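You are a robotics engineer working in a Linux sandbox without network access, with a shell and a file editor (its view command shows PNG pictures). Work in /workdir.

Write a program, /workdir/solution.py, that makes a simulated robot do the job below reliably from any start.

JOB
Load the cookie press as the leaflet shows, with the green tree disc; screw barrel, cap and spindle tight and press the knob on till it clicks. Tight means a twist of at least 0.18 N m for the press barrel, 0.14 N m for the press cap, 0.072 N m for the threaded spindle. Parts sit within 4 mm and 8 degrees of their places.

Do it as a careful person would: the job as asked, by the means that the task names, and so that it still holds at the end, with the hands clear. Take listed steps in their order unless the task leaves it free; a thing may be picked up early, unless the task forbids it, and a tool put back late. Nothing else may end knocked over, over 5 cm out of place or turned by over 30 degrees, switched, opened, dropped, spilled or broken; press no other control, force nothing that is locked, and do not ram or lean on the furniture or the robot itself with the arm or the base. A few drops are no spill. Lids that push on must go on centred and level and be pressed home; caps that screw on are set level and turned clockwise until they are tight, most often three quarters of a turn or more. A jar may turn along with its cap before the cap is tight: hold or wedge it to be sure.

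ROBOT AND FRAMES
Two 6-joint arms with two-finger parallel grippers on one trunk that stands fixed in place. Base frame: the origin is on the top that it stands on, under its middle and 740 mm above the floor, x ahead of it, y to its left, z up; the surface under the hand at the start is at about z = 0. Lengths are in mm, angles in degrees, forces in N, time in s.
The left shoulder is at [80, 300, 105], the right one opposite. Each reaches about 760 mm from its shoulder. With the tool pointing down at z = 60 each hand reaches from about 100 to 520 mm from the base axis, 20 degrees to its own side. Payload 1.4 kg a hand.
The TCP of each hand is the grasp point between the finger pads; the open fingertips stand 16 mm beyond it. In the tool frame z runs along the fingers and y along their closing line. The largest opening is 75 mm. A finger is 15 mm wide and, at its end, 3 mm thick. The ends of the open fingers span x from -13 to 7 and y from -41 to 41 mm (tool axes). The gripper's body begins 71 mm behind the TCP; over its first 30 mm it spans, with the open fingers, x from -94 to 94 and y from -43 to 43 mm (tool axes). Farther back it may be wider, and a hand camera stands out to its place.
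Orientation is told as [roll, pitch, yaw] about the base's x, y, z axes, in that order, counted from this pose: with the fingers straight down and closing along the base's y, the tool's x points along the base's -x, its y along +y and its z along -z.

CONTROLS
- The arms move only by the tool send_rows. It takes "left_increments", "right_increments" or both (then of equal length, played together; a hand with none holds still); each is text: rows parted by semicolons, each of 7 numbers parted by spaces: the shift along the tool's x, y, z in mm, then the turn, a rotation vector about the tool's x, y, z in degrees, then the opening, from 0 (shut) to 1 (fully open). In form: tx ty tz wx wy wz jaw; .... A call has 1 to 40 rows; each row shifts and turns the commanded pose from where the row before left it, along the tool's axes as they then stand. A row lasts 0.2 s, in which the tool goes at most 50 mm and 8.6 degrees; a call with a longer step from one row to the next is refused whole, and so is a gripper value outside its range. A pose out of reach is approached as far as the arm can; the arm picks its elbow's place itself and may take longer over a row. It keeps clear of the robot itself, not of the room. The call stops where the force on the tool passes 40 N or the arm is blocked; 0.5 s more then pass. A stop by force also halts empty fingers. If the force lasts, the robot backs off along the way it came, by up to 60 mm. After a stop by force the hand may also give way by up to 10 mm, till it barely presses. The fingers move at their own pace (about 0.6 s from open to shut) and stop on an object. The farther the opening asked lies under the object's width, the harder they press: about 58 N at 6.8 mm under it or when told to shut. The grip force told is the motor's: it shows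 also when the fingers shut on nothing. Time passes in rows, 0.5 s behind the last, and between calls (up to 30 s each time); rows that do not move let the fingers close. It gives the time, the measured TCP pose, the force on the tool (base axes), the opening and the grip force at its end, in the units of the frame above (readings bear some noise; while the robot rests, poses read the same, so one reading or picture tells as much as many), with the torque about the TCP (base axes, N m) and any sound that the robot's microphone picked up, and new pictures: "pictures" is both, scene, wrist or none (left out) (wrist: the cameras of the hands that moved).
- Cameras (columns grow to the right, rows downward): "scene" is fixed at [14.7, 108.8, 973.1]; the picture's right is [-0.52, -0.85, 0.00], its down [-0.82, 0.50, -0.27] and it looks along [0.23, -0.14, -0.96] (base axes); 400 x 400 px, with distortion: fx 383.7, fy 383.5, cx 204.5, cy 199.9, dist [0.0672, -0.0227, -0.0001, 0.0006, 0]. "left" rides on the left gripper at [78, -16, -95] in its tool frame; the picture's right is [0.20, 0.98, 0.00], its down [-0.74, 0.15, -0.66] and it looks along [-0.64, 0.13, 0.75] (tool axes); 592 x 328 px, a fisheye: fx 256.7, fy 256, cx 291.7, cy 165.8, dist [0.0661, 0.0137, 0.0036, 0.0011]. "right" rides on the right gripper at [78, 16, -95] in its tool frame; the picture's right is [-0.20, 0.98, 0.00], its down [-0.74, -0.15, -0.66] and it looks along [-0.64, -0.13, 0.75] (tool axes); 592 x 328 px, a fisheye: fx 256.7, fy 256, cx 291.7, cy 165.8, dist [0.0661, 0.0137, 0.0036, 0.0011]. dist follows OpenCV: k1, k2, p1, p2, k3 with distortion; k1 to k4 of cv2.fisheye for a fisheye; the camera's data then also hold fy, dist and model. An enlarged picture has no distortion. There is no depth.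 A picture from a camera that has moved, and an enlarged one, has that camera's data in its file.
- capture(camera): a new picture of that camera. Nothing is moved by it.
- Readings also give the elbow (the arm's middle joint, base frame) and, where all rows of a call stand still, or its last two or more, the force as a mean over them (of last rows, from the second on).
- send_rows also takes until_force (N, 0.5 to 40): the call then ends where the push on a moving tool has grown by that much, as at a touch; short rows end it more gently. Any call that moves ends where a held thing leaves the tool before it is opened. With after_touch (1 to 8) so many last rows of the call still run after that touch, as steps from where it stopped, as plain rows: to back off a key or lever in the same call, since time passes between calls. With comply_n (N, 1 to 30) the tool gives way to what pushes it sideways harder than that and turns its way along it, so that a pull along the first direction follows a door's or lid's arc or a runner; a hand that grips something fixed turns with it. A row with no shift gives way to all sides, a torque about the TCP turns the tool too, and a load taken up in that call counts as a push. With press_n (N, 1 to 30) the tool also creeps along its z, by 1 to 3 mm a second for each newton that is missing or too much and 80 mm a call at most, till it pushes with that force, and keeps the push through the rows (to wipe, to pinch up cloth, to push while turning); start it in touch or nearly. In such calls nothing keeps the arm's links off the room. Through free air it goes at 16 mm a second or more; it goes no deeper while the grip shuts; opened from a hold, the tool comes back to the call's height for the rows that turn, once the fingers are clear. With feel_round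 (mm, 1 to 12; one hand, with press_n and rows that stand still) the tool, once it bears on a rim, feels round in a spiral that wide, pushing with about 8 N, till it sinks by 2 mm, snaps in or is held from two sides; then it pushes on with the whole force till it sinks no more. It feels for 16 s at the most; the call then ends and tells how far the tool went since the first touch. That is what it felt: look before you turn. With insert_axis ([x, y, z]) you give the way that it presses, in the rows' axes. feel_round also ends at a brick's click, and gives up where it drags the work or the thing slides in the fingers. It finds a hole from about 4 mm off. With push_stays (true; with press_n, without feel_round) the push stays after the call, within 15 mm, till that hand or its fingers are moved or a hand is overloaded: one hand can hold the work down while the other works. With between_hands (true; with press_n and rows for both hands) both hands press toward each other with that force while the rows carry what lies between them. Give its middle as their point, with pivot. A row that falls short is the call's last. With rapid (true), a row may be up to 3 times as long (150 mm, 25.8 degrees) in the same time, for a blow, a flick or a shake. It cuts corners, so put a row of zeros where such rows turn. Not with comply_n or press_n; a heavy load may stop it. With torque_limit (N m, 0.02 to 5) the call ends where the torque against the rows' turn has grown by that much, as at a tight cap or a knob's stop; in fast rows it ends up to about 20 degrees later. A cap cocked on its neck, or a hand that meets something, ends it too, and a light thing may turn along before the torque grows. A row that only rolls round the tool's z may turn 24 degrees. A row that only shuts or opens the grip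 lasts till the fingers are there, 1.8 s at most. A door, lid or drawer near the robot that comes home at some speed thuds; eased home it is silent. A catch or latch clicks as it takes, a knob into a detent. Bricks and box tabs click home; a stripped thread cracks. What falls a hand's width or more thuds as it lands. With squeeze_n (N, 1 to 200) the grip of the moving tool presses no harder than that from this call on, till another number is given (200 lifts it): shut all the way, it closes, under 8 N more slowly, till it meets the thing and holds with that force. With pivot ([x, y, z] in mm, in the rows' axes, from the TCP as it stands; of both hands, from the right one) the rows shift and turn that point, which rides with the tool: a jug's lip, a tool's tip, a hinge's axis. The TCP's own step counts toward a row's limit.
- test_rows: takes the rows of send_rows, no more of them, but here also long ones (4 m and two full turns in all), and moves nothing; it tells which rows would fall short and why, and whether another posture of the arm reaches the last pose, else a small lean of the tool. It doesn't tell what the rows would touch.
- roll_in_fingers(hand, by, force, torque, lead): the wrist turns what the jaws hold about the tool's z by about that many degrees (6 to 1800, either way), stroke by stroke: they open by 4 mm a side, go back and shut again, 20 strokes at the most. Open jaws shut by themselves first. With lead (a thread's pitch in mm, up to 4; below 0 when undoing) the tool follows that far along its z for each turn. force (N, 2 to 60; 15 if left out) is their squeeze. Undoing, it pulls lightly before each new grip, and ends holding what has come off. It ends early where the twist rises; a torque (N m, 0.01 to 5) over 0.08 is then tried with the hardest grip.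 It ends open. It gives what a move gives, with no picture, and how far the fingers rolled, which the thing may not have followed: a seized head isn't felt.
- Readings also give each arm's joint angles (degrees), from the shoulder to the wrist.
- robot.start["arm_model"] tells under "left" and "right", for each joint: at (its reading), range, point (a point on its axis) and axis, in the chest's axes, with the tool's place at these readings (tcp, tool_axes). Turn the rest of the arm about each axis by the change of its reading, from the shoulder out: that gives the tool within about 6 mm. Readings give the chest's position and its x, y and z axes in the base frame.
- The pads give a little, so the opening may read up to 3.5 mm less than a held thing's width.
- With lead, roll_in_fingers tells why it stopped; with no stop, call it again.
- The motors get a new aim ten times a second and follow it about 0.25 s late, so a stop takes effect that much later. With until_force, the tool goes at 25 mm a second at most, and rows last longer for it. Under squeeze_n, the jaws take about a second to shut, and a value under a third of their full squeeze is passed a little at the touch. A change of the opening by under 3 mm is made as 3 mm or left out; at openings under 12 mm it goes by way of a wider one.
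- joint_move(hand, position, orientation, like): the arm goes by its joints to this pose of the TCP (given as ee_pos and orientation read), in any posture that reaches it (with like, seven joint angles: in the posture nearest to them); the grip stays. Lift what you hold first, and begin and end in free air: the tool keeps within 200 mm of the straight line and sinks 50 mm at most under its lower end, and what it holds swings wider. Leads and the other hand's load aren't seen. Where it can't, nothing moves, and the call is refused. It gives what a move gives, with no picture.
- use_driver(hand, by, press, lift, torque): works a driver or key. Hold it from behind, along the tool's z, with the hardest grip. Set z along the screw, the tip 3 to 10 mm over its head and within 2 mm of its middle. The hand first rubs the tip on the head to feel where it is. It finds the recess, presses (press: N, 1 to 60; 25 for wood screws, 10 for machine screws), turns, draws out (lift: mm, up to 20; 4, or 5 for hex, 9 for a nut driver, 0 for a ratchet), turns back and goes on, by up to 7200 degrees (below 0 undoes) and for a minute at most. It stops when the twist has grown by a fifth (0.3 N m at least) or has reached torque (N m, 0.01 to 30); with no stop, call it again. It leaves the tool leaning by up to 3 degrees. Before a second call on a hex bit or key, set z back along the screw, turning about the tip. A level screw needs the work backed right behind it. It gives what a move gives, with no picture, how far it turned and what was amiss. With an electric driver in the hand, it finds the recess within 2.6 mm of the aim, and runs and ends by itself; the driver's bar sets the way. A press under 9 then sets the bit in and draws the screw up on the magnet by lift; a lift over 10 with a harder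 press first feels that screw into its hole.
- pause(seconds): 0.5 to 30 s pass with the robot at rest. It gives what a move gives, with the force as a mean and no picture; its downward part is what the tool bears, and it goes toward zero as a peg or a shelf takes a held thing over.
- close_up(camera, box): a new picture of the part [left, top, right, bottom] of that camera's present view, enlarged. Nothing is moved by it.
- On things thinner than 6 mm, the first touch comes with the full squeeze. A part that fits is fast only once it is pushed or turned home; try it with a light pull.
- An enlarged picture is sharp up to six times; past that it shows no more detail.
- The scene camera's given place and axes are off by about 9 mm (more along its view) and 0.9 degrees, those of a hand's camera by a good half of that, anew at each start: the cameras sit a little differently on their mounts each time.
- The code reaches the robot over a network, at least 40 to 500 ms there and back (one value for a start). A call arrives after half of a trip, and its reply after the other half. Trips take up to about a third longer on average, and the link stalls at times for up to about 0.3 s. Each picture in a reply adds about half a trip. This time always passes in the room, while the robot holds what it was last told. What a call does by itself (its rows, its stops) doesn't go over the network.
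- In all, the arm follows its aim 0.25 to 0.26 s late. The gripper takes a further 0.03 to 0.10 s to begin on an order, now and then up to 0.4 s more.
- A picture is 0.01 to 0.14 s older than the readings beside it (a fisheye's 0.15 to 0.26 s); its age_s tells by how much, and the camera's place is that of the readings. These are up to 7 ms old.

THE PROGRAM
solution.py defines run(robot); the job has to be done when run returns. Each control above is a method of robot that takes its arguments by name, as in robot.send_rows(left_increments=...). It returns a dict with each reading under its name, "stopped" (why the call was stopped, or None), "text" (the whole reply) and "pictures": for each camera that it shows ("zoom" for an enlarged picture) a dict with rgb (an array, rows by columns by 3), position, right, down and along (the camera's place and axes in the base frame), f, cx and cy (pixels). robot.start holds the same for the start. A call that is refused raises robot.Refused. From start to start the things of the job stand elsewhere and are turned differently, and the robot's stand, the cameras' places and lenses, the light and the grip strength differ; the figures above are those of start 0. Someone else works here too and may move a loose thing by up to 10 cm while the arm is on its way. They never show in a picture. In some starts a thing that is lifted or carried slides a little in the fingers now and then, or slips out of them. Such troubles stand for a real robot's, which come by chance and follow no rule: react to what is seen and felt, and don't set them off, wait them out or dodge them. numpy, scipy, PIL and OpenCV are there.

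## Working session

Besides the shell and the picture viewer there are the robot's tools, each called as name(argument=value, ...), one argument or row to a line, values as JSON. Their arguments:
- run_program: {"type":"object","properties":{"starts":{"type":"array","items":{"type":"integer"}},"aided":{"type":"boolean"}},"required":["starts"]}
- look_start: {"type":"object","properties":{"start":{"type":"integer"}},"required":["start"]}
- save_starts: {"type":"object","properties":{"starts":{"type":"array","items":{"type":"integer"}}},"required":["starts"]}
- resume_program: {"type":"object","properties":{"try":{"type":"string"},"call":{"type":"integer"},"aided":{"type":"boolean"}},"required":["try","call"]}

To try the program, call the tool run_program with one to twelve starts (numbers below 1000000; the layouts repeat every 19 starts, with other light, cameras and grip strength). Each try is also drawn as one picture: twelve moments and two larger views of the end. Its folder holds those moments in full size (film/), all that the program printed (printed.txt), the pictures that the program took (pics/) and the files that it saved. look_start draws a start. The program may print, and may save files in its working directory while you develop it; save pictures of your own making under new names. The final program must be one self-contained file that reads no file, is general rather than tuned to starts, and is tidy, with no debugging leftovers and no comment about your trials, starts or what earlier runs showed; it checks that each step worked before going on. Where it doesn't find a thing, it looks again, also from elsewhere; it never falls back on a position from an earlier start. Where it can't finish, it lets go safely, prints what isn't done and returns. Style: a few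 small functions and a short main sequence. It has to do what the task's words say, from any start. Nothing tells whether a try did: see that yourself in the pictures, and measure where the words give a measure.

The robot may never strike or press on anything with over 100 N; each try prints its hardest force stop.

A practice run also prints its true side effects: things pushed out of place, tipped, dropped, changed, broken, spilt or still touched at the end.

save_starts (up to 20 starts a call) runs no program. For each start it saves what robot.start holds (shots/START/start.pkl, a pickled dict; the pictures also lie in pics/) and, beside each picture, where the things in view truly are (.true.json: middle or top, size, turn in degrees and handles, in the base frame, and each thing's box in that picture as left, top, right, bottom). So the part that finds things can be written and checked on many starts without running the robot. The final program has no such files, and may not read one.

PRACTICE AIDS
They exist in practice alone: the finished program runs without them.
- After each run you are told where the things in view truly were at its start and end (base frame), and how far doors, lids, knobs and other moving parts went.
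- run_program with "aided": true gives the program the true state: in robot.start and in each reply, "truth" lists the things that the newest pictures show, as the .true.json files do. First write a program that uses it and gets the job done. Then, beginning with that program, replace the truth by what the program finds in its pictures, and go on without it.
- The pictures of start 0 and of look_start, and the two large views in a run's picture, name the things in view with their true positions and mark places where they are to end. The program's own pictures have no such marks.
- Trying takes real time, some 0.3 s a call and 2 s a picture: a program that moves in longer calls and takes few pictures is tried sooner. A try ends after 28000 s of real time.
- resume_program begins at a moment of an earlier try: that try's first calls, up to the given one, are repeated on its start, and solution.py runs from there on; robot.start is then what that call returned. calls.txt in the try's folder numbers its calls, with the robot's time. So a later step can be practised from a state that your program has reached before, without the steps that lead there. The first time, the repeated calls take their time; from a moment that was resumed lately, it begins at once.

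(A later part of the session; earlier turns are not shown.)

```bash
cd /workdir; wc -l src/*.py; cat src/p_hands.py
```

```text
  148 src/a_geom.py
  215 src/a_parts.py
   82 src/b_cam.py
   93 src/c_calib.py
  231 src/d_arm.py
   94 src/e_fit.py
  175 src/f_find.py
   86 src/m_survey.py
  142 src/n_look.py
  323 src/p_hands.py
  106 src/q_screw.py
   67 src/z_main.py
 1762 total
# ---------------------------------------------------------------- taking

# The height on the part that meets this spot of the tool, the tool's pitches against the part's
# axis (the best first), and the squeeze in N.
Grip = namedtuple("Grip", "height spot pitches squeeze", defaults=[200])
GRIPS = {
    "disc": Grip(1.2, (2, 0, 12), (12, 20, 4, 28, -8), 25),
    "barrel": Grip(72, (-2, 0, 2), (55, 63, 45, -55, -65, -45, 70)),
    "dough": Grip(70, (0, 0, 8), (20, 28, 12, 36, 45, 55, 65, -55, 75, -65), 2),
    "piston": Grip(19.5, (2, 0, 12.5), (12, 20, 28, 4, -8, -20)),
    "cap": Grip(8, (1, 0, 10), (12, 20, 28, 4, -8, -20)),
    "spindle": Grip(89, (-1, 0, 4), (30, 25, 36, 45, 55, 65, -55, -65)),
    "knob": Grip(9, (1, 0, 10), (28, 22, 35, -28, -36, -45)),
}
CROSSWISE = (80, -80, 65, -65, 95, -95, 55, -55, 110, -110)       # pitches for a part that is only laid aside
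LONG, EITHER_WAY_UP = ("barrel", "dough", "spindle"), ("disc", "dough")
STANDOFF = 48       # how far behind a grip the hand stops to look

Stance = namedtuple("Stance", "score arm tool")     # the tool's pose in the part's frame


def holding(grip, pitch):
    """The frame of a part in that of the tool which grips it."""
    return pose(grip.spot) @ np.linalg.inv(pose(grip.height * UP, facing(0, pitch)))


def ground(part):
    return min(outline([part])[:, 2].min(), BOARD + 5)


def lowest(part):
    """How low in the press the hand takes a part's foot, roughly."""
    return max(PLACES[part.name].rest, PLACES[part.name].rim + 12 - GRIPS[part.name].height)


def room_at_press(arm, part, hold, width):
    """For each yaw, how well the arm can stand over the press and put a part in."""
    table = arm.table
    low, high = (arm.ease(spun(table.seat(level), YAWS) @ np.linalg.inv(hold), width, [part, *table.press], 0)
                 for level in (lowest(part), PLACES[part.name].rim + 20))
    return np.minimum(low, high + 2)


def stance(arms, part, aside):
    """The best arm and grip to take a part with and, unless it is only laid aside, to put it in."""
    grip, turns = GRIPS[part.name], spun(np.eye(4), YAWS)
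    best = Stance(-min(arms[0].table.failures, 6), None, None)
    width = part.girth(grip.height) + 9
    if part.name in EITHER_WAY_UP or (aside and part.name == "barrel"):
        turns = np.r_[turns, turns @ part.end_for_end]
    near_first = sorted(arms, key=lambda arm: -arm.side * part.middle[1])
    for (rank, pitch), arm in itertools.product(enumerate(CROSSWISE if aside else grip.pitches), near_first):
        hold = holding(grip, pitch)
        tools = part.frame @ turns @ np.linalg.inv(hold)
        tools = tools[tools[:, 2, 2] < -0.3]
        if len(tools) and best.score < 15 - 0.5 * rank:
            score = np.minimum(arm.ease(tools, width, [part], ground(part)),
                               arm.ease(backed(tools, STANDOFF), OPEN, [], ground(part)) + 3)
            worth = min(score.max(), 16) - 0.5 * rank
            if worth > best.score and not aside:
                worth = min(worth, room_at_press(arm, part, hold, width).max() - 0.5 * rank)
            if worth > best.score:
                tool = tools[np.argmax(score - effort(arm, tools))]
                best = Stance(worth, arm, np.linalg.inv(part.frame) @ tool)
    return best


def approach(arms, part, aside):
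    """Brings a hand right behind its grip on a part, and finds the part exactly from there."""
    for _ in range(3):
        _, arm, tool = stance(arms, part, aside)
        if arm is None:
            raise Trouble(f"there is no room to grip the {part.name} as it lies")
        foot, axis = part.at(0), part.axis
        go(arm, backed(part.frame @ tool, STANDOFF))
        find_exactly(arm, part)
        if norm(part.at(0) - foot) < 9 and angle(part.axis, axis) < 6:
            break
    return arm, part.frame @ tool


def measure_load(arm, views):
    """Finds how the load sits in the fingers, between which it may have slid or swung."""
    part, start, pivot = arm.load, arm.load.frame, arm.tool @ pose(GRIPS[arm.load.name].spot)
    for swung in (0, 20, -20, 40, -40, 60, -60):
        part.frame = swing(pivot[:3, 3], swung * pivot[:3, 1]) @ start
        if sight([part], views, (2, 0.5, 2), (0.7, 3, 0.7), pivot, arm.table.around(part)):
            arm.hold = np.linalg.inv(arm.tool) @ part.frame
            return True
    part.frame = start
    return False


def take(arms, part, aside=False):
    """Grips a part and lifts it. Tells which arm has it."""
    grip = GRIPS[part.name]
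    width = part.girth(grip.height)
    arm, tool = approach(arms, part, aside)
    rooms = [arm.ease(tool, width + spare, [part], ground(part)) for spare in (9, 16)]
    arm.opening = width + (16 if rooms[1] > min(rooms[0], 10) - 1 else 9)
    tips = carry(tool, finger_corners(arm.opening)[:, 0].reshape(-1, 3))[:, 2].min()
    tool = lifted(tool, max(ground(part) + min(grip.height - 2.7, 2) - tips, 0))
    arm.glide(backed(tool, 28), 10)
    arm.settle(1.2)
    arm.glide(tool, 7)
    if tips > ground(part):
        arm.settle(1.2)
    arm.jaws(0, 6, squeeze_n=grip.squeeze)
    if not 0.7 * width < arm.width < width + 4:
        raise Missing(part.name)
    if part.name in EITHER_WAY_UP and part.axis @ tool[:3, 2] > 0:
        part.reverse()
    part.dent = max(1 - arm.width / width, 0) * arm.tool[:3, 1] @ part.frame[:3, :3] * (part.name == "dough")
    arm.load, arm.hold = part, np.linalg.inv(arm.tool) @ part.frame
    arm.grasp, arm.source, arm.fumbles = arm.width, part.frame, 0
    arm.glide(lifted(arm.aim, 80 if part.name == "dough" else 50))      # held so lightly, it may swing down
    measure_load(arm, [arm.zoom(outline([part]), 20)])
    return arm


def let_go(arm, opening):
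    if arm.load:
        arm.load.dent, arm.load = np.zeros(3), None
    arm.jaws(opening, 3)
    if arm.width < arm.opening - 5:     # the fingers have met something, and would drag it along
        arm.jaws(arm.width - 3, 3)
        arm.glide(lifted(arm.aim, 25), 5)
        arm.jaws(opening, 3)
    arm.retreat()


def set_down(arm, tool):
    """Lowers the load at a pose of the tool till it bears on the table, and lets go."""
    arm.travel(lifted(tool, 45))
    arm.glide(lifted(tool, 12))
    arm.settle(1.5)
    for height in range(9, -13, -3):
        arm.glide(lifted(tool, height))
        if arm.tool[2, 3] > arm.aim[2, 3] + 2.5:
            break
    let_go(arm, arm.width + 12)


def lay_aside(arm):
    """Lays a long part on the bare table and square to the arm, where it can be gripped from either end."""
    part, table, pitches = arm.load, arm.table, np.arange(-70, 71)
    pitch = pitches[np.abs((facing(0, pitches) @ arm.hold[:3, 2])[:, 2]).argmin()]
    bearing, reach, side = grid(np.arange(-70, 71, 5), (260, 300, 340, 380), (-90, 90))
    spots = arm.links.points[0] * [1, 1, 0] + reach[:, None] * (turn(bearing[:, None] * UP) @ X)
    tools = pose(spots + part.radius * UP, facing(bearing + side, pitch)) @ pose(-carry(arm.hold, part.height / 2 * UP))
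    off_boards = norm(spots[:, None] - [stand.at(0) for stand in table.stands]).min(-1) - BOARD_SPAN
    score = np.minimum(arm.ease(tools, OPEN, [], 0), 13) + np.minimum(table.gap(spots, [part]), 70) / 5
    set_down(arm, tools[np.argmax(score + np.minimum(off_boards, 0) / 5 - norm(spots - table.press[0].middle) / 100)])


def fetch(arms, table, part):
    """Takes a part such that it can go in foot first. One that lies badly for that is first laid aside."""
    if part.name == "barrel" and not at_press(table, part):
        tell_ends(arms, part)
    if part.name in LONG and part.axis[2] < 0.7 and stance(arms, part, False).score < 6:
        lay_aside(take(arms, part, aside=True))
    return take(arms, part)


# ---------------------------------------------------------------- putting in

def longest_run(free):
    """The highest yaw and the span of the longest run of free yaws."""
    labels = ndimage.label(np.tile(free, 2))[0]
    run = np.flatnonzero(labels == np.bincount(labels, labels > 0).argmax()) if free.any() else np.zeros(1)
    span = min(6 * np.ptp(run), 150)
    return YAWS[0] + 6 * run.mean() + span / 2, span


def over(arm, height, yaw):
    """The tool's pose that holds its load on the press's axis."""
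    return spun(arm.table.seat(height), yaw) @ np.linalg.inv(arm.hold)


class Watcher:
    """The free hand, while its camera looks at the press from the side of the hand that loads it."""

    def __init__(self, holder):
        self.holder, self.arm, self.table, self.part = holder, holder.other, holder.table, holder.load
        self.rim = PLACES[self.part.name].rim
        self.drift = np.eye(4)      # how the two arms disagree
        self.steady = False         # whether the last look showed the press

    def __enter__(self):
        self.arm.shun = self.holder.bulk(self.holder.q, astray(self.table, self.part, lowest(self.part))[1])
        options = vantages([self.arm], [self.part, *self.table.press], self.scene(), UP, 60)
        best = max(options[:150], key=self.worth)
        if self.worth(best) > -15:
            self.arm.travel(best.tool)
        return self

    def __exit__(self, *_):
        park([self.arm])

    def worth(self, vantage):
        """A vantage should be free to get to, and look past the holder, best along its fingers' closing line."""
        arm, holder, share = self.arm, self.holder, np.linspace(0.1, 1, 10)[:, None]
        way = arm.clearance(arm.goal + share * (arm.joints(vantage.tool)[0] - arm.goal), arm.span).min()
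        spot = self.table.press[0].at(self.rim)
        line = (vantage.tool @ arm.mount)[:3, 3] - spot
        balls = np.array([ball for ball in hand_balls(holder.width, holder.side) if ball[3] > 13])
        free = (cdist(spot + share * line, carry(holder.tool, balls[:, :3])) - balls[:, 3]).min()
        sideways = abs(unit(line[:2]) @ unit(holder.tool[:2, 1]))
        return vantage.score + 3 * min(way - 10, 0) + min(free - 30, 0) / 2 + 12 * (sideways - 1)

    def scene(self):
        points = outline([self.part, *self.table.press])
        return points[np.abs(points[:, 2] - self.rim + 30) < 100]

    def register(self, view, parts, point, shift, tilt):
        """Places the watcher's picture such that it shows parts where the holder has them."""
        start, pivot = [part.frame for part in parts], standing(point, unit(view.eye - point))
        seen = sight(parts, [view], shift, tilt, pivot, [self.part, *self.table.press])
        self.drift = start[0] @ np.linalg.inv(parts[0].frame) @ self.drift
        for part, frame in zip(parts, start):
            part.frame = frame
        view.place(self.drift)
        return seen

    def look(self):
        """Finds the load in the fingers and the press as it stands to the load. Tells whether each shows."""
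        table, part, ring = self.table, self.part, self.table.press[0]
        views = [self.holder.zoom(np.r_[outline([part]), ring.circle(32, self.rim)])]
        if not self.steady:
            find_press(table, views, self.rim, part)
        if not self.arm.parked:
            side = self.arm.zoom(carry(np.linalg.inv(self.drift), self.scene()), 20)
            side.other = self.holder
            side.place(self.drift)
            if self.register(side, table.shell(part), ring.at(self.rim), 3, 0.5):
                views.append(side)
        held = measure_load(self.holder, views)
        if held and views[1:]:
            self.register(views[1], [part], part.at(0), 1.5, 0.2)
        self.steady = find_press(table, views, self.rim, part)
        return held, self.steady


def deepest(arm, yaw, opening):
    """How low the load can be held before it rests or the fingers near the press."""
    place = PLACES[arm.load.name]
    levels = np.arange(place.rim + 12, place.rest - 2.5, -0.5)
    balls = np.concatenate([hand_balls(width, arm.side) for width in np.linspace(arm.width, opening, 5)])
    gaps = arm.table.gap(carry(over(arm, levels, yaw), balls[:, :3]), [arm.load]) - balls[:, 3]
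    return levels[max(np.cumprod(gaps.min(-1) > 2.8).sum() - 1, 0)]


def line_up(arm, watcher, yaw, level):
    """Brings the load's foot to a level on the press's axis."""
    for tolerance in (-1, 0.7, 0.7, 0.9, 1.1, 1.3, np.inf):
        held, steady = watcher.look()
        if not (held and steady):
            held, steady = watcher.look()
        if not steady:
            raise Missing("press")
        if not held:
            raise Trouble(f"the {arm.load.name} doesn't show in the fingers")
        aside, above, lean = astray(arm.table, arm.load, level)
        if lean > 10:
            raise Trouble(f"the {arm.load.name} has swung in the fingers")
        if max(aside, abs(above) / 3, lean / 2.5) < tolerance:
            return
        arm.glide(over(arm, level, yaw), 5)
        arm.settle(0)


def insert(arm, watcher, yaw, opening):
    """Lowers the load into the press as far as the fingers can go with it."""
    part, place = arm.load, PLACES[arm.load.name]
    for _ in range(4):
        line_up(arm, watcher, yaw, max(place.rim + place.hover, deepest(arm, yaw, opening)))
        depth, above_rim, start = deepest(arm, yaw, opening), arm.aim, astray(arm.table, part, 0)[1]
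        if depth > place.rim:
            return
        for level in sorted({max(depth, place.rim - 12), depth}, reverse=True):
            arm.glide(lifted(above_rim, level - start), 2 if level > place.rim - 20 else 8)
            watcher.look()
            aside, above, lean = astray(arm.table, part, max(level, place.rest))
            if aside > place.aside or above > place.above or lean > 10:
                break
        else:
            return
        arm.glide(above_rim, 4)
        if all(watcher.look()) and astray(arm.table, part, place.rim)[1] < -1:      # a thread has caught after all
            arm.glide(lifted(above_rim, depth - start), 2)
            return
    raise Trouble(f"the {part.name} doesn't go in")


def press_home(arm):
    """Pushes the load down ever harder till it has clicked."""
    for push in range(8, 34, 4):
        arm.move(rest=2, push=push)
        if arm.clicked:
            break
    arm.move(rest=3, push=np.linspace(push, 0, 5)[1:])
    if not arm.clicked:
        raise Trouble(f"the {arm.load.name} doesn't click")


def put_in(arm):
    part, place = arm.load, PLACES[arm.load.name]
    opening = part.girth(GRIPS[part.name].height) + (4 if part.name == "piston" else 12)
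    room = room_at_press(arm, part, arm.hold, opening)
    yaw, span = longest_run(room > min(8, room.max() - 3)) if part.name == "spindle" else (YAWS[room.argmax()], 0)
    go(arm, over(arm, place.rim + 22, yaw))
    arm.clicked = False
    with Watcher(arm) as watcher:
        insert(arm, watcher, yaw, opening)
    if part.name == "knob":
        press_home(arm)
    arm.load, part.dent, part.turned = None, np.zeros(3), 0.0
    arm.table.add(part, place.rest)
    if part.name == "spindle":      # it stands by itself only once its thread has caught
        stroke(arm, part, arm.hold, yaw, span, 6)
    let_go(arm, opening)
```

```bash
cd /workdir; cat src/q_screw.py src/z_main.py
```

```text
# ---------------------------------------------------------------- screwing

# How a threaded part is gripped, its thread's lead, the twist that is tight in N m, and the push in N
# by which the table's friction holds the press against that twist.
Thread = namedtuple("Thread", "grip lead tight push")
THREADS = {
    "barrel": Thread(Grip(95, (0, 0, 4), (12, 20, 4, 28)), 3, 0.18, 28),
    "cap": Thread(GRIPS["cap"]._replace(pitches=(12, 20, 28, 4)), 3, 0.14, 23),
    "spindle": Thread(GRIPS["spindle"]._replace(pitches=(25, 30, 20, 36, 45)), 4, 0.072, 19),
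}


def free_turn(arm, part, hold):
    """The first yaw and the span of the longest free stroke round a part's axis."""
    tools = spun(part.frame, YAWS) @ np.linalg.inv(hold)
    rooms = [arm.ease(backed(tools, by), OPEN, arm.table.press, 0) for by in (0, 35)]
    return longest_run((rooms[0] > 9) & (rooms[1] > 3))


def best_turner(arms, part, grip):
    """The arm and the hold that give the longest strokes."""
    def worth(option):
        arm, pitch = option
        return free_turn(arm, part, holding(grip, pitch))[1] * (1 - abs(pitch - 12) / 60) * (1 - 0.15 * arm.parked)
    arm, pitch = max(itertools.product(arms, grip.pitches), key=worth)
    return arm, holding(grip, pitch)


def last_twists(part):
    """The last two twists read, less the wrist's own friction, which the first ones show."""
    return np.array(part.twists[-2:]) - min(np.median(part.twists[:15]), 0.13)


def is_tight(part):
    spare = last_twists(part) - THREADS[part.name].tight
    return spare.min() > 0 and spare.mean() > 0.035


def stroke(arm, part, hold, start, span, force):
    """Turns the gripped part clockwise under a downward force, noting the twists. Tells the yaw that it got to."""
    pieces, lead, sink = int(span / 26 + 1), THREADS[part.name].lead, 0

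    def postures(angles, sink):
        frames = spun(lifted(part.frame, -lead * angles / 360 - sink), start - angles)
        return arm.joints(frames @ np.linalg.inv(hold))[0]
    arm.move(rest=3, push=np.linspace(0, force, 4))
    height = arm.tool[2, 3]
    for piece, angles in enumerate(np.split(np.linspace(0, span, 4 * pieces + 1)[1:], pieces)):
        sink = np.clip(sink + 0.3 * (force - arm.force[2]) + force / 40, -3, 10)       # the fingers creep down
        arm.move(postures(angles, sink), push=force)
        part.twists.append(arm.moment[2])
        if piece and (is_tight(part) or norm((arm.tool - arm.aim)[:2, 3]) > 14):
            break
    crept = np.clip(height - arm.tool[2, 3] - lead * angles[-1] / 360 - 3, 0, 8)
    arm.move(postures(angles[-1:], crept), rest=3, push=np.linspace(force, 0, 5)[1:])
    part.turned += angles[-1]
    return start - angles[-1]


def follow(arm, part):
    """Finds the press, and how high the part that is being screwed in stands in it."""
    table, rim = arm.table, PLACES[part.name].rim
    view = arm.zoom(np.r_[outline([part]), table.press[0].circle(32, rim)])
    if not sight([part], [view], (2, 2, 1.2), (0.3, 0.3, 0), part.centre, table.press):
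        raise Trouble(f"the {part.name} doesn't show on the press")
    foot = part.middle - part.height / 2 * UP
    table.stack(np.append(foot[:2], table.press[0].at(0)[2]), 0)
    find_press(table, [view], rim, part)
    part.level = foot[2] - table.press[0].at(0)[2]
    table.stack(foot, part.level)


def screw(arms, table, part):
    thread, place = THREADS[part.name], PLACES[part.name]
    arm, hold = best_turner(arms, part, thread.grip)
    opening = part.girth(thread.grip.height) + 16

    def gripping(yaw):
        return spun(part.frame, yaw) @ np.linalg.inv(hold)
    start, span = free_turn(arm, part, hold)
    go(arm, backed(gripping(start), 35))
    arm.opening = opening
    follow(arm, part)
    full = (place.rest - place.seat) / thread.lead * 360
    limit = max(full, part.turned) + 360
    while part.turned < limit and span > 20:
        arm.glide(gripping(start), 7)
        arm.settle(1.5)
        arm.jaws(0, squeeze_n=200)
        yaw = stroke(arm, part, hold, start, span, thread.push)
        part.level = max(part.level - thread.lead * (start - yaw) / 360, place.seat)
        table.stack(np.append(carry(arm.tool @ hold, thread.grip.height * UP)[:2], table.press[0].at(0)[2]), 0)
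        arm.jaws(opening)
        if not is_tight(part):
            start, span = free_turn(arm, part, hold)
            start = yaw + (start - yaw + 90) % 360 - 90
        arm.move(arm.joints(gripping(np.linspace(yaw, start, int(abs(start - yaw) / 6) + 2)))[0], rest=2)
        follow(arm, part)
        if is_tight(part) and (part.level < place.seat + 1.5 or part.turned > 0.8 * full):
            arm.retreat()
            part.level = place.seat
            print(f"The {part.name} is tight: it took {last_twists(part).mean():.2f} N m.")
            return
    raise Trouble(f"the {part.name} doesn't get tight")


# ---------------------------------------------------------------- the job

def withdraw(arm):
    """Gets a hand clear after a step went wrong. It keeps what it holds."""
    if arm.parked:
        return
    try:
        arm.move(rest=5)
        if arm.load:
            arm.glide(lifted(arm.aim, np.clip(PLACES[arm.load.name].rim + 20 - arm.load.at(0)[2], 0, 70)))
        elif arm.opening < OPEN or arm.clearance(arm.q, OPEN) < 10:
            let_go(arm, arm.width + 12)
    except Trouble as trouble:
        print(f"while withdrawing: {trouble}")


def give_up(arm):
    """Puts back what the hand holds, and gets it clear."""
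    try:
        if arm.load:
            set_down(arm, arm.source @ np.linalg.inv(arm.hold))
        park([arm])
    except Trouble as trouble:
        print(f"while clearing the {arm.name} hand: {trouble}")


def assemble(arms, table, part):
    """Puts a part in its place in the press, and tries again where that goes wrong."""
    missing, doubts = None, 0
    for table.failures in range(12):
        try:
            if missing:
                search(arms, table, missing)
            if part not in table.press:
                put_in(next((arm for arm in arms if arm.load), None) or fetch(arms, table, part))
            inspect(arms, table, part)
            if part.name in THREADS:
                screw(arms, table, part)
            return
        except Trouble as trouble:
            print(f"{part.name}: {trouble}")
            missing = getattr(trouble, "name", None)
            if missing == part.name and at_press(table, part) and doubts < 2:       # it may be in all the same
                missing, doubts = None, doubts + 1
                table.add(part, PLACES[part.name].rest)
            for arm in arms:
                withdraw(arm)
                arm.fumbles += missing is None
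                if arm.load and arm.fumbles > 2:        # a fresh grip may do better
                    give_up(arm)
                    missing = part.name
    raise Trouble(f"gave up on the {part.name}")


def run(robot):
    table, steps = Table(), list(PLACES)
    arms = [Arm(robot, name, table) for name in ("left", "right")]
    try:
        first_survey(arms, table)
        while steps:
            assemble(arms, table, table.parts[steps[0]])
            steps.pop(0)
        print("The press is loaded, tight and has its knob on.")
    except Exception as trouble:        # whatever it was, the hands have to get clear
        print(f"Stopped: {trouble}. Not done: {', '.join(steps)}.")
    for arm in arms:
        give_up(arm)
```

```bash
cd /workdir; cat src/d_arm.py src/n_look.py
```

```text
# ---------------------------------------------------------------- arms

STIFFNESS = np.array([350, 350, 350, 10, 10, 10])           # of the joints, N m a radian
FRICTION = np.array([0.07, 0.23, 0.19, 0.4, 0.48, 0.52])    # how far a moving joint trails its motor
WOBBLE = np.outer(np.repeat([*np.geomspace(2, 0.5, 12) * (-1) ** np.arange(12), 0], 2), FRICTION)
OPEN, LIMB = 75, 45         # the widest opening, and the radius of an arm


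class Arm:
    """One arm. Its poses are true ones: the joint offsets are taken off on the way to the motors."""

    def __init__(self, robot, name, table):
        self.robot, self.name, self.table, self.side = robot, name, table, 1 if name == "left" else -1
        self.links = Linkage(robot.start["arm_model"][name], np.array(robot.start["chest position"]))
        self.offsets, self.lead = np.zeros((2, 6))
        self.opening, self.parked, self.clicked = OPEN, False, False
        self.load = self.hold = None        # the held part and its frame in the tool's
        self.grasp = self.source = None     # the grip's width on it, and its frame where it was taken
        self.fumbles = 0                    # how often putting it in has gone wrong
        self.other = self.shun = None       # the other arm, and balls round where it is or will be
        self.read(robot.start)
        self.order, self.goal, self.lens = self.reading, self.q, robot.start["pictures"][name]
        self.mount = self.told_mount = np.linalg.inv(self.reading) @ camera_pose(self.lens)

    def read(self, reply):
        def value(key):
            return np.array(reply[f"{self.name}_{key}"])
        axes = Rotation.from_euler("xyz", value("orientation"), degrees=True).as_matrix() @ HANGING
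        self.reply, self.width, self.moment = reply, float(value("grip_width")), value("moment")
        self.force = value("mean force" if f"{self.name}_mean force" in reply else "force")
        self.note(pose(value("ee_pos"), axes))

    def note(self, reading):
        self.reading, self.q = reading, self.links.inverse(reading)[0]
        self.tool = self.links.forward(self.q + self.offsets)[0]
        if self.load:
            self.load.frame = self.tool @ self.hold

    @property
    def aim(self):
        """Where the tool is meant to be."""
        return self.links.forward(self.goal + self.offsets)[0]

    @property
    def span(self):
        """The opening that the fingers need room for."""
        return max(self.width, self.opening)

    def joints(self, goals):
        """The motor angles for true poses, and their room to the joints' ends."""
        q, room = self.links.inverse(goals)
        q = q - self.offsets
        ends = np.minimum(q - self.links.limits[:, 0], self.links.limits[:, 1] - q).min(-1)
        return q, np.where(room > -90, ends, room)

    def rows(self, postures):
        """The rows that lead through motor angles, each with the pose that it orders."""
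        for order in self.links.forward(np.clip(postures, *(self.links.limits + [1, -1]).T))[0]:
            pieces = 2
            while pieces > 1:
                step = np.linalg.inv(self.order) @ order
                shift, twist = step[:3, 3], turn_of(step[:3, :3])
                pieces = int(max(norm(shift) / 45, norm(twist) / 8)) + 1
                self.order = self.order @ pose(shift / pieces, turn(twist / pieces))
                values = (*shift / pieces, *twist / pieces, self.opening / OPEN)
                yield " ".join(f"{value:.3f}" for value in values), self.order

    def send(self, postures, **options):
        """Sends motor angles as rows, and sees to it that the arm got there with its load."""
        rows, orders = zip(*self.rows(postures))
        for first in range(0, len(rows), 40):
            self.read(self.robot.send_rows(**{f"{self.name}_increments": ";".join(rows[first:first + 40])}, **options))
            self.clicked |= "snap" in self.reply["text"] or "click" in self.reply["text"]
            short = np.linalg.inv(self.reading) @ orders[first:first + 40][-1]
            far = norm(short[:3, 3]) > 30 or norm(turn_of(short[:3, :3])) > 15
            fault = self.reply["stopped"] or (far and "out of reach" in self.reply["text"] and "out of reach")
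            if fault:
                self.order, self.goal, self.lead = self.reading, self.q, np.zeros(6)
            if self.load and (self.width < max(self.grasp - 8, 4) or "left the tool" in str(fault)):
                self.slip(fault)
            if fault:
                raise Trouble(f"the {self.name} arm was stopped ({fault})")

    def slip(self, stopped):
        """Notes that the load has left the fingers, unless they have caught it by its thin top."""
        part = self.load
        if stopped or self.width < 4 or abs(self.width - part.girth(part.height - 4)) > 3:
            self.load = None
            raise Missing(part.name)
        self.hold, self.grasp = self.hold @ pose(-12 * UP), self.width
        self.note(self.reading)

    def move(self, postures=(), rest=0, push=0.0, **options):
        """Follows postures, leading each joint by what friction and a downward push take from it."""
        postures = list(postures) or [self.goal]
        postures = np.array(postures + postures[-1:] * rest)
        tool, points, axes = self.links.forward(postures + self.offsets)
        torques = np.cross(axes, tool[:, None, :3, 3] - points) @ -UP * np.reshape(push, (-1, 1)) / 1000
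        orders = postures + np.degrees(torques / STIFFNESS)
        for order, posture in zip(orders, postures):
            self.lead = np.where(np.abs(posture - self.goal) > 0.03, FRICTION * np.sign(posture - self.goal), self.lead)
            order += self.lead
            self.goal = posture
        self.send(orders, **options)

    def settle(self, tolerance, tries=2):
        """Closes in on the goal. A dying wobble leaves each joint in the middle of its friction's play."""
        for _ in range(tries):
            miss = self.goal - self.q
            if norm(self.aim[:3, 3] - self.tool[:3, 3]) < tolerance and np.abs(miss).max() < 0.6 * tolerance:
                return
            sag = miss - np.clip(miss, -np.abs(self.lead), np.abs(self.lead))
            self.order = self.links.forward(self.links.inverse(self.order)[0] - 0.7 * sag)[0]
            self.lead = np.zeros(6)
            self.send(self.goal + WOBBLE)

    def paced(self, path, pace):
        """Postures along path(0..1), no farther apart than pace mm and 6 degrees."""
        tools = self.links.forward(path(np.linspace(0, 1, 13)[:, None]))[0]
        steps = np.linalg.inv(tools[:-1]) @ tools[1:]
        rows = 12 * max(norm(steps[:, :3, 3]).max() / pace, norm(turn_of(steps[:, :3, :3])).max() / 6)
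        return path(np.linspace(0, 1, int(rows) + 2)[1:, None])

    def line(self, goal, pace):
        """Postures to a pose, straight in space."""
        start = self.aim
        shift, twist = goal[:3, 3] - start[:3, 3], turn_of(goal[:3, :3] @ start[:3, :3].T)
        return self.paced(
            lambda t: self.joints(pose(start[:3, 3] + t * shift, turn(t * twist) @ start[:3, :3]))[0], pace)

    def gap(self, points, but=()):
        """How far points keep from the things on the table and from the other arm."""
        gap, middles = self.table.gap(points, [self.load, *but]), self.shun[:, :3]
        near = np.all((points > middles.min(0) - 130) & (points < middles.max(0) + 130), -1)
        gap[near] = np.minimum(gap[near], (cdist(points[near], middles) - self.shun[:, 3]).min(-1))
        return gap

    def limbs(self, q, first=2):
        """The joints from the elbow or another one on, and points between them."""
        joints = self.links.forward(q + self.offsets)[1][..., first:, :]
        inner, outer = joints[..., :-1, :], joints[..., 1:, :]
        return np.concatenate([joints, (2 * inner + outer) / 3, (inner + 2 * outer) / 3], -2)

    def outreach(self, q):
        """How far the wrist keeps ahead of the shoulder's upright axis, over which the arm would flip."""
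        _, joints, axes = self.links.forward(q)
        return np.sum((joints[..., 5, :] - joints[..., 0, :]) * np.cross(axes[..., 1, :], UP), -1) - 55

    def bulk(self, q, sink=0):
        """Balls round the arm in a posture, but for its fingers' ends, with room for it to sink."""
        balls, tool = hand_balls(self.span, self.side), self.links.forward(q + self.offsets)[0]
        balls = np.r_[np.c_[carry(tool, balls[:, :3]), balls[:, 3]][balls[:, 3] > 9],
                      np.pad(self.limbs(q, 1), ((0, 0), (0, 1)), constant_values=LIMB)]
        return np.concatenate([balls + [0, 0, -down, 14] for down in np.linspace(0, sink, int(sink / 30 + 1.9))])

    def clearance(self, q, width, but=(), ground=None):
        """How far the hand, its load and the forearm keep from everything.

        With a ground under them, the fingers' ends and the load count as needing less room.
        """
        balls = hand_balls(width, self.side)
        if self.load:
            along = np.linspace(0, self.load.height, 6)[:, None, None] * UP
            rim = turn(np.arange(0, 360, 45)[:, None] * UP) @ X * self.load.radius
            balls = np.r_[balls, np.pad(carry(self.hold, (along + rim).reshape(-1, 3)), ((0, 0), (0, 1)))]
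        middles = carry(self.links.forward(q + self.offsets)[0], balls[:, :3])
        ends = (balls[:, 2] > -30) & (ground is not None)
        floor = np.where(ends, (ground or 0) - 4, self.table.floor)
        gaps = np.minimum(self.gap(middles, but), middles[..., 2] - floor) - balls[:, 3]
        return np.min([np.where(ends, 2 * gaps + 3, gaps).min(-1), self.gap(self.limbs(q)).min(-1) - LIMB,
                       self.outreach(q)], 0)

    def ease(self, tools, width, but=(), ground=None):
        """How well the arm can stand at each pose: the least of its room in the joints and to things."""
        q, room = self.joints(tools)
        return np.minimum(room, self.clearance(q, width, but, ground)) + 0.03 * np.minimum(room, 60)

    def route(self, goal):
        """Postures that lead to a pose round everything on the table."""
        end, room = self.joints(goal)
        if room < -2:
            raise Trouble(f"the {self.name} arm can't reach there")
        ends = np.array([self.goal, end])
        share = np.linspace(0, 1, 14)[:, None]
        at_ends = self.clearance(ends, self.span)[:, None] - 2
        spread = np.linspace(0, 1, 1500)[:, None] * [25, 25, 25, 30, 25, 25]
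        vias = ends.mean(0) + spread * np.random.default_rng(0).normal(size=spread.shape)
        vias = vias[np.all((vias > self.links.limits[:, 0] + 3) & (vias < self.links.limits[:, 1] - 3), -1)]
        for margin, batch in itertools.product((18, 8), np.array_split(vias, [1, *range(10, len(vias), 40)])):
            legs = ends[:, None] + share * (batch[:, None, None] - ends[:, None])
            need = np.minimum(margin, at_ends + (2 * margin - 6) * share.T)
            free = np.all(self.clearance(legs, self.span) > need, axis=(1, 2))
            if free.any():
                stops = [ends[0], batch[free.argmax()], ends[1]]
                return np.concatenate([self.paced(lambda t: a + t * (b - a), 30) for a, b in zip(stops, stops[1:])])
        raise Trouble(f"the {self.name} arm finds no free way")

    def travel(self, goal):
        self.parked = False
        self.move(self.route(goal), rest=2)
        self.settle(3)

    def glide(self, goal, pace=8):
        self.move(self.line(goal, pace), rest=2)

    def retreat(self):
        """Backs out along the fingers till they have room to open."""
        ways = np.arange(30, 90, 10)
        tools = pose(-np.outer(ways, self.aim[:3, 2])) @ self.aim
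        self.glide(tools[np.argmax(np.minimum(self.ease(tools, OPEN), 16) - ways / 20)])
        self.opening = OPEN

    def jaws(self, opening, rest=2, **options):
        self.opening = min(opening, OPEN)
        self.move(rest=rest, **options)

    def view(self, picture):
        self.note(camera_pose(picture) @ np.linalg.inv(self.told_mount))
        return View(self, picture)

    def zoom(self, points, margin=12):
        """An enlarged picture of the part of the view that holds these points."""
        pixels = View(self, self.lens).project(points)
        middle, half = (pixels.max(0) + pixels.min(0)) / 2, np.ptp(pixels, axis=0).max() / 2 + margin
        size = np.array(self.lens["rgb"].shape[1::-1])
        half = min(max(half, 45), size.min() / 2)
        middle = np.clip(middle, half, size - half)
        box = [int(v) for v in (*(middle - half), *(middle + half))]
        return self.view(self.robot.close_up(camera=self.name, box=box)["pictures"]["zoom"])


# ---------------------------------------------------------------- looking closely

Vantage = namedtuple("Vantage", "score arm tool")


def vantages(arms, parts, points, way, slant):
    """Poses for a hand's camera to see points of some parts from, at a slant to a direction, the best first."""
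    middle, distance = (points.max(0) + points.min(0)) / 2, 125 + 0.7 * np.ptp(points, axis=0).max()
    frames, options = pose(middle, facing(*grid(YAWS[::2], np.arange(-20, 61, 10), (-25, 0, 25)))), []
    for arm, back in itertools.product(arms, (0, 50, 100)):
        view = View(arm, arm.lens)
        spot = arm.mount[:3, 3] * [1, 0, 1] + (distance + back) * turn((-12 if arm.load else -28) * Y) @ UP
        tools = frames @ pose(-spot)
        lines = (tools @ arm.mount)[:, :3, 3] - middle
        off = np.abs(angle(lines, way) - slant)
        tools, lines, off = tools[off < 25], lines[off < 25], off[off < 25]
        free = arm.table.gap(middle + lines[:, None] * np.linspace(0.2, 1, 9)[:, None], [arm.load, *parts]).min(-1)
        score = np.minimum(np.minimum(arm.ease(tools, arm.span), free + 2), 20) - off / 2.5 - effort(arm, tools)
        score -= 25 * (1 - view.clear(view.project(carry(view.tool @ np.linalg.inv(tools), points[::4]))).mean(-1))
        options += map(Vantage, score - 4 * arm.parked - back / 20, itertools.repeat(arm), tools)
    return sorted(options, key=lambda option: -option.score)


def effort(arm, tools):
    """What it costs to turn the hand to each pose. After a failure chance adds to it, so that others get a turn."""
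    chance = np.random.default_rng(arm.table.failures).uniform(0, 2 * min(arm.table.failures, 2), len(tools))
    return 0.015 * norm(turn_of(tools[:, :3, :3] @ arm.tool[:3, :3].T)) + chance


def go(arm, tool):
    """Takes one hand to a pose, with the other out of its way."""
    park([arm.other])
    arm.travel(tool)


def find_near(part, view, shift, tilt, others, least):
    """Fits a part to an enlarged picture as it should stand, or else leaning any way."""
    start, middle = part.frame, part.middle
    for lean in [np.zeros(3), *(20 * turn(YAWS[::10, None] * part.axis) @ start[:3, 0])]:
        part.frame = swing(middle, lean) @ start
        if sight([part], [view], shift, tilt, pose(middle), others, least):
            return
    part.frame = start
    raise Missing(part.name)


def find_exactly(arm, part):
    view = arm.zoom(outline([part]), 30)
    find_near(part, view, (3, 3, 1.8), 3, arm.table.around(part), FAINTLY if part.confirmed else SURELY)


def find_press(table, views, height, but):
    """Finds the press without one part in enlarged pictures, most exactly about a height."""
    table.stack(np.append(table.press[0].at(0)[:2], table.top), 0)
    seen = sight(table.shell(but), views, (2.5, 2.5, 1.2), (0.4, 0.4, 0), table.seat(height), [but, *table.press])
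    table.stack(table.press[0].at(height), height)
    table.top += 0.2 * np.clip(table.press[0].at(0)[2] - table.top, -2, 2)
    return seen


def rim_edge(part, view, radius, height):
    """How marked an edge there is at a radius of the barrel's end, once that end is fitted to the view."""
    fit([part], [view], 1.5, (1, 1, 0), part.frame @ pose(height * UP))
    radii = np.arange(20, 24, 0.1)
    pixels = view.project(part.circle(radii, height))
    tones = cv2.remap(view.tones, pixels.astype(np.float32), None, cv2.INTER_LINEAR)
    steps = norm(np.gradient(ndimage.uniform_filter1d(tones, 3, 0), axis=0)) * view.clear(pixels).all(0)
    return (steps / (steps.max(0) + 0.01)).mean(1)[np.abs(radii - radius) < 0.25].max()


def right_way(arm, part):
    """Whether the barrel's top is where it is thought to be. That end alone is chamfered inside."""
    start, view = part.frame, arm.zoom(part.circle(part.radius, part.height))
    chamfered = rim_edge(part, view, 21.8, part.height)
    part.reverse()
    plain = rim_edge(part, view, 21, 0)
    part.frame = start
    return chamfered > plain


def tell_ends(arms, part):
    """Finds the barrel's foot, which alone takes the ring's thread."""
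    foot, top = (vantages(arms, [part], part.circle(part.radius, height), way, 32)[0]
                 for height, way in ((0, -part.axis), (part.height, part.axis)))
    if foot.score > top.score:
        top = foot
        part.reverse()
    go(top.arm, top.tool)
    find_exactly(top.arm, part)
    if not right_way(top.arm, part):
        part.reverse()


def astray(table, part, height):
    """How far a part's foot is beside the press's axis, how far above a height, and how much it leans."""
    offset = part.at(0) - table.seat(height)[:3, 3]
    return norm(offset[:2]), offset[2], angle(part.axis, UP)


def at_press(table, part):
    return norm((part.middle - table.press[0].middle)[:2]) < 15


def colours(view, points):
    """The red, green and blue of those points that lie in the picture and beside the fingers."""
    columns, rows = np.rint(view.project(points)[view.clear(view.project(points))]).astype(int).T
    return view.rgb[rows, columns].T


def colour_shows(view, part, press):
    """Whether the disc or the dough lies in the press. The walls mirror them, so colour tells more than edges."""
    if part.name == "disc":
        rim, floor = (colours(view, press[0].circle(*circle)) for circle in ((26, 22), (19, 12)))
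        return np.sum(rim[1] > rim[0]) <= 0.03 * rim.shape[1] and np.sum(floor[1] > floor[0]) > floor.shape[1] / 2
    top = part.circle(np.array([5, 10, 15]), part.height).reshape(-1, 3)
    red = colours(view, top[~press[-1].hides(top, view.eye)])[0]
    return np.sum(red > 0.55 * np.median(view.rgb[..., 0])) > 0.7 * len(red)


def inspect(arms, table, part):
    """Checks that a part which the hand has left rests in the press. If not, it no longer counts to it."""
    place = PLACES[part.name]
    _, arm, tool = vantages(arms, table.press, outline(table.press), UP, place.slant)[0]
    go(arm, tool)
    view = arm.zoom(outline(table.press))
    if not find_press(table, [view], place.rim, part) and not table.press[0].confirmed:
        raise Missing("press")
    table.press[0].confirmed = False
    table.press.remove(part)
    if part.name not in ("disc", "dough"):
        find_near(part, view, (1, 1, 2), 0.5 if part.name in INNER else 2, table.press, FAINTLY)
    elif not colour_shows(view, part, table.press):
        raise Missing(part.name)
    aside, above, lean = astray(table, part, place.rest)
    if part.name == "barrel" and above < -2.6 and not right_way(arm, part):
        part.reverse()
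        raise Trouble("the barrel is upside down")
    if aside > 4.5 or above > 4 or lean > 6:
        raise Trouble(f"the {part.name} sits {above:.0f} mm high, {aside:.0f} mm aside and {lean:.0f} degrees askew")
    table.add(part, part.level)
```

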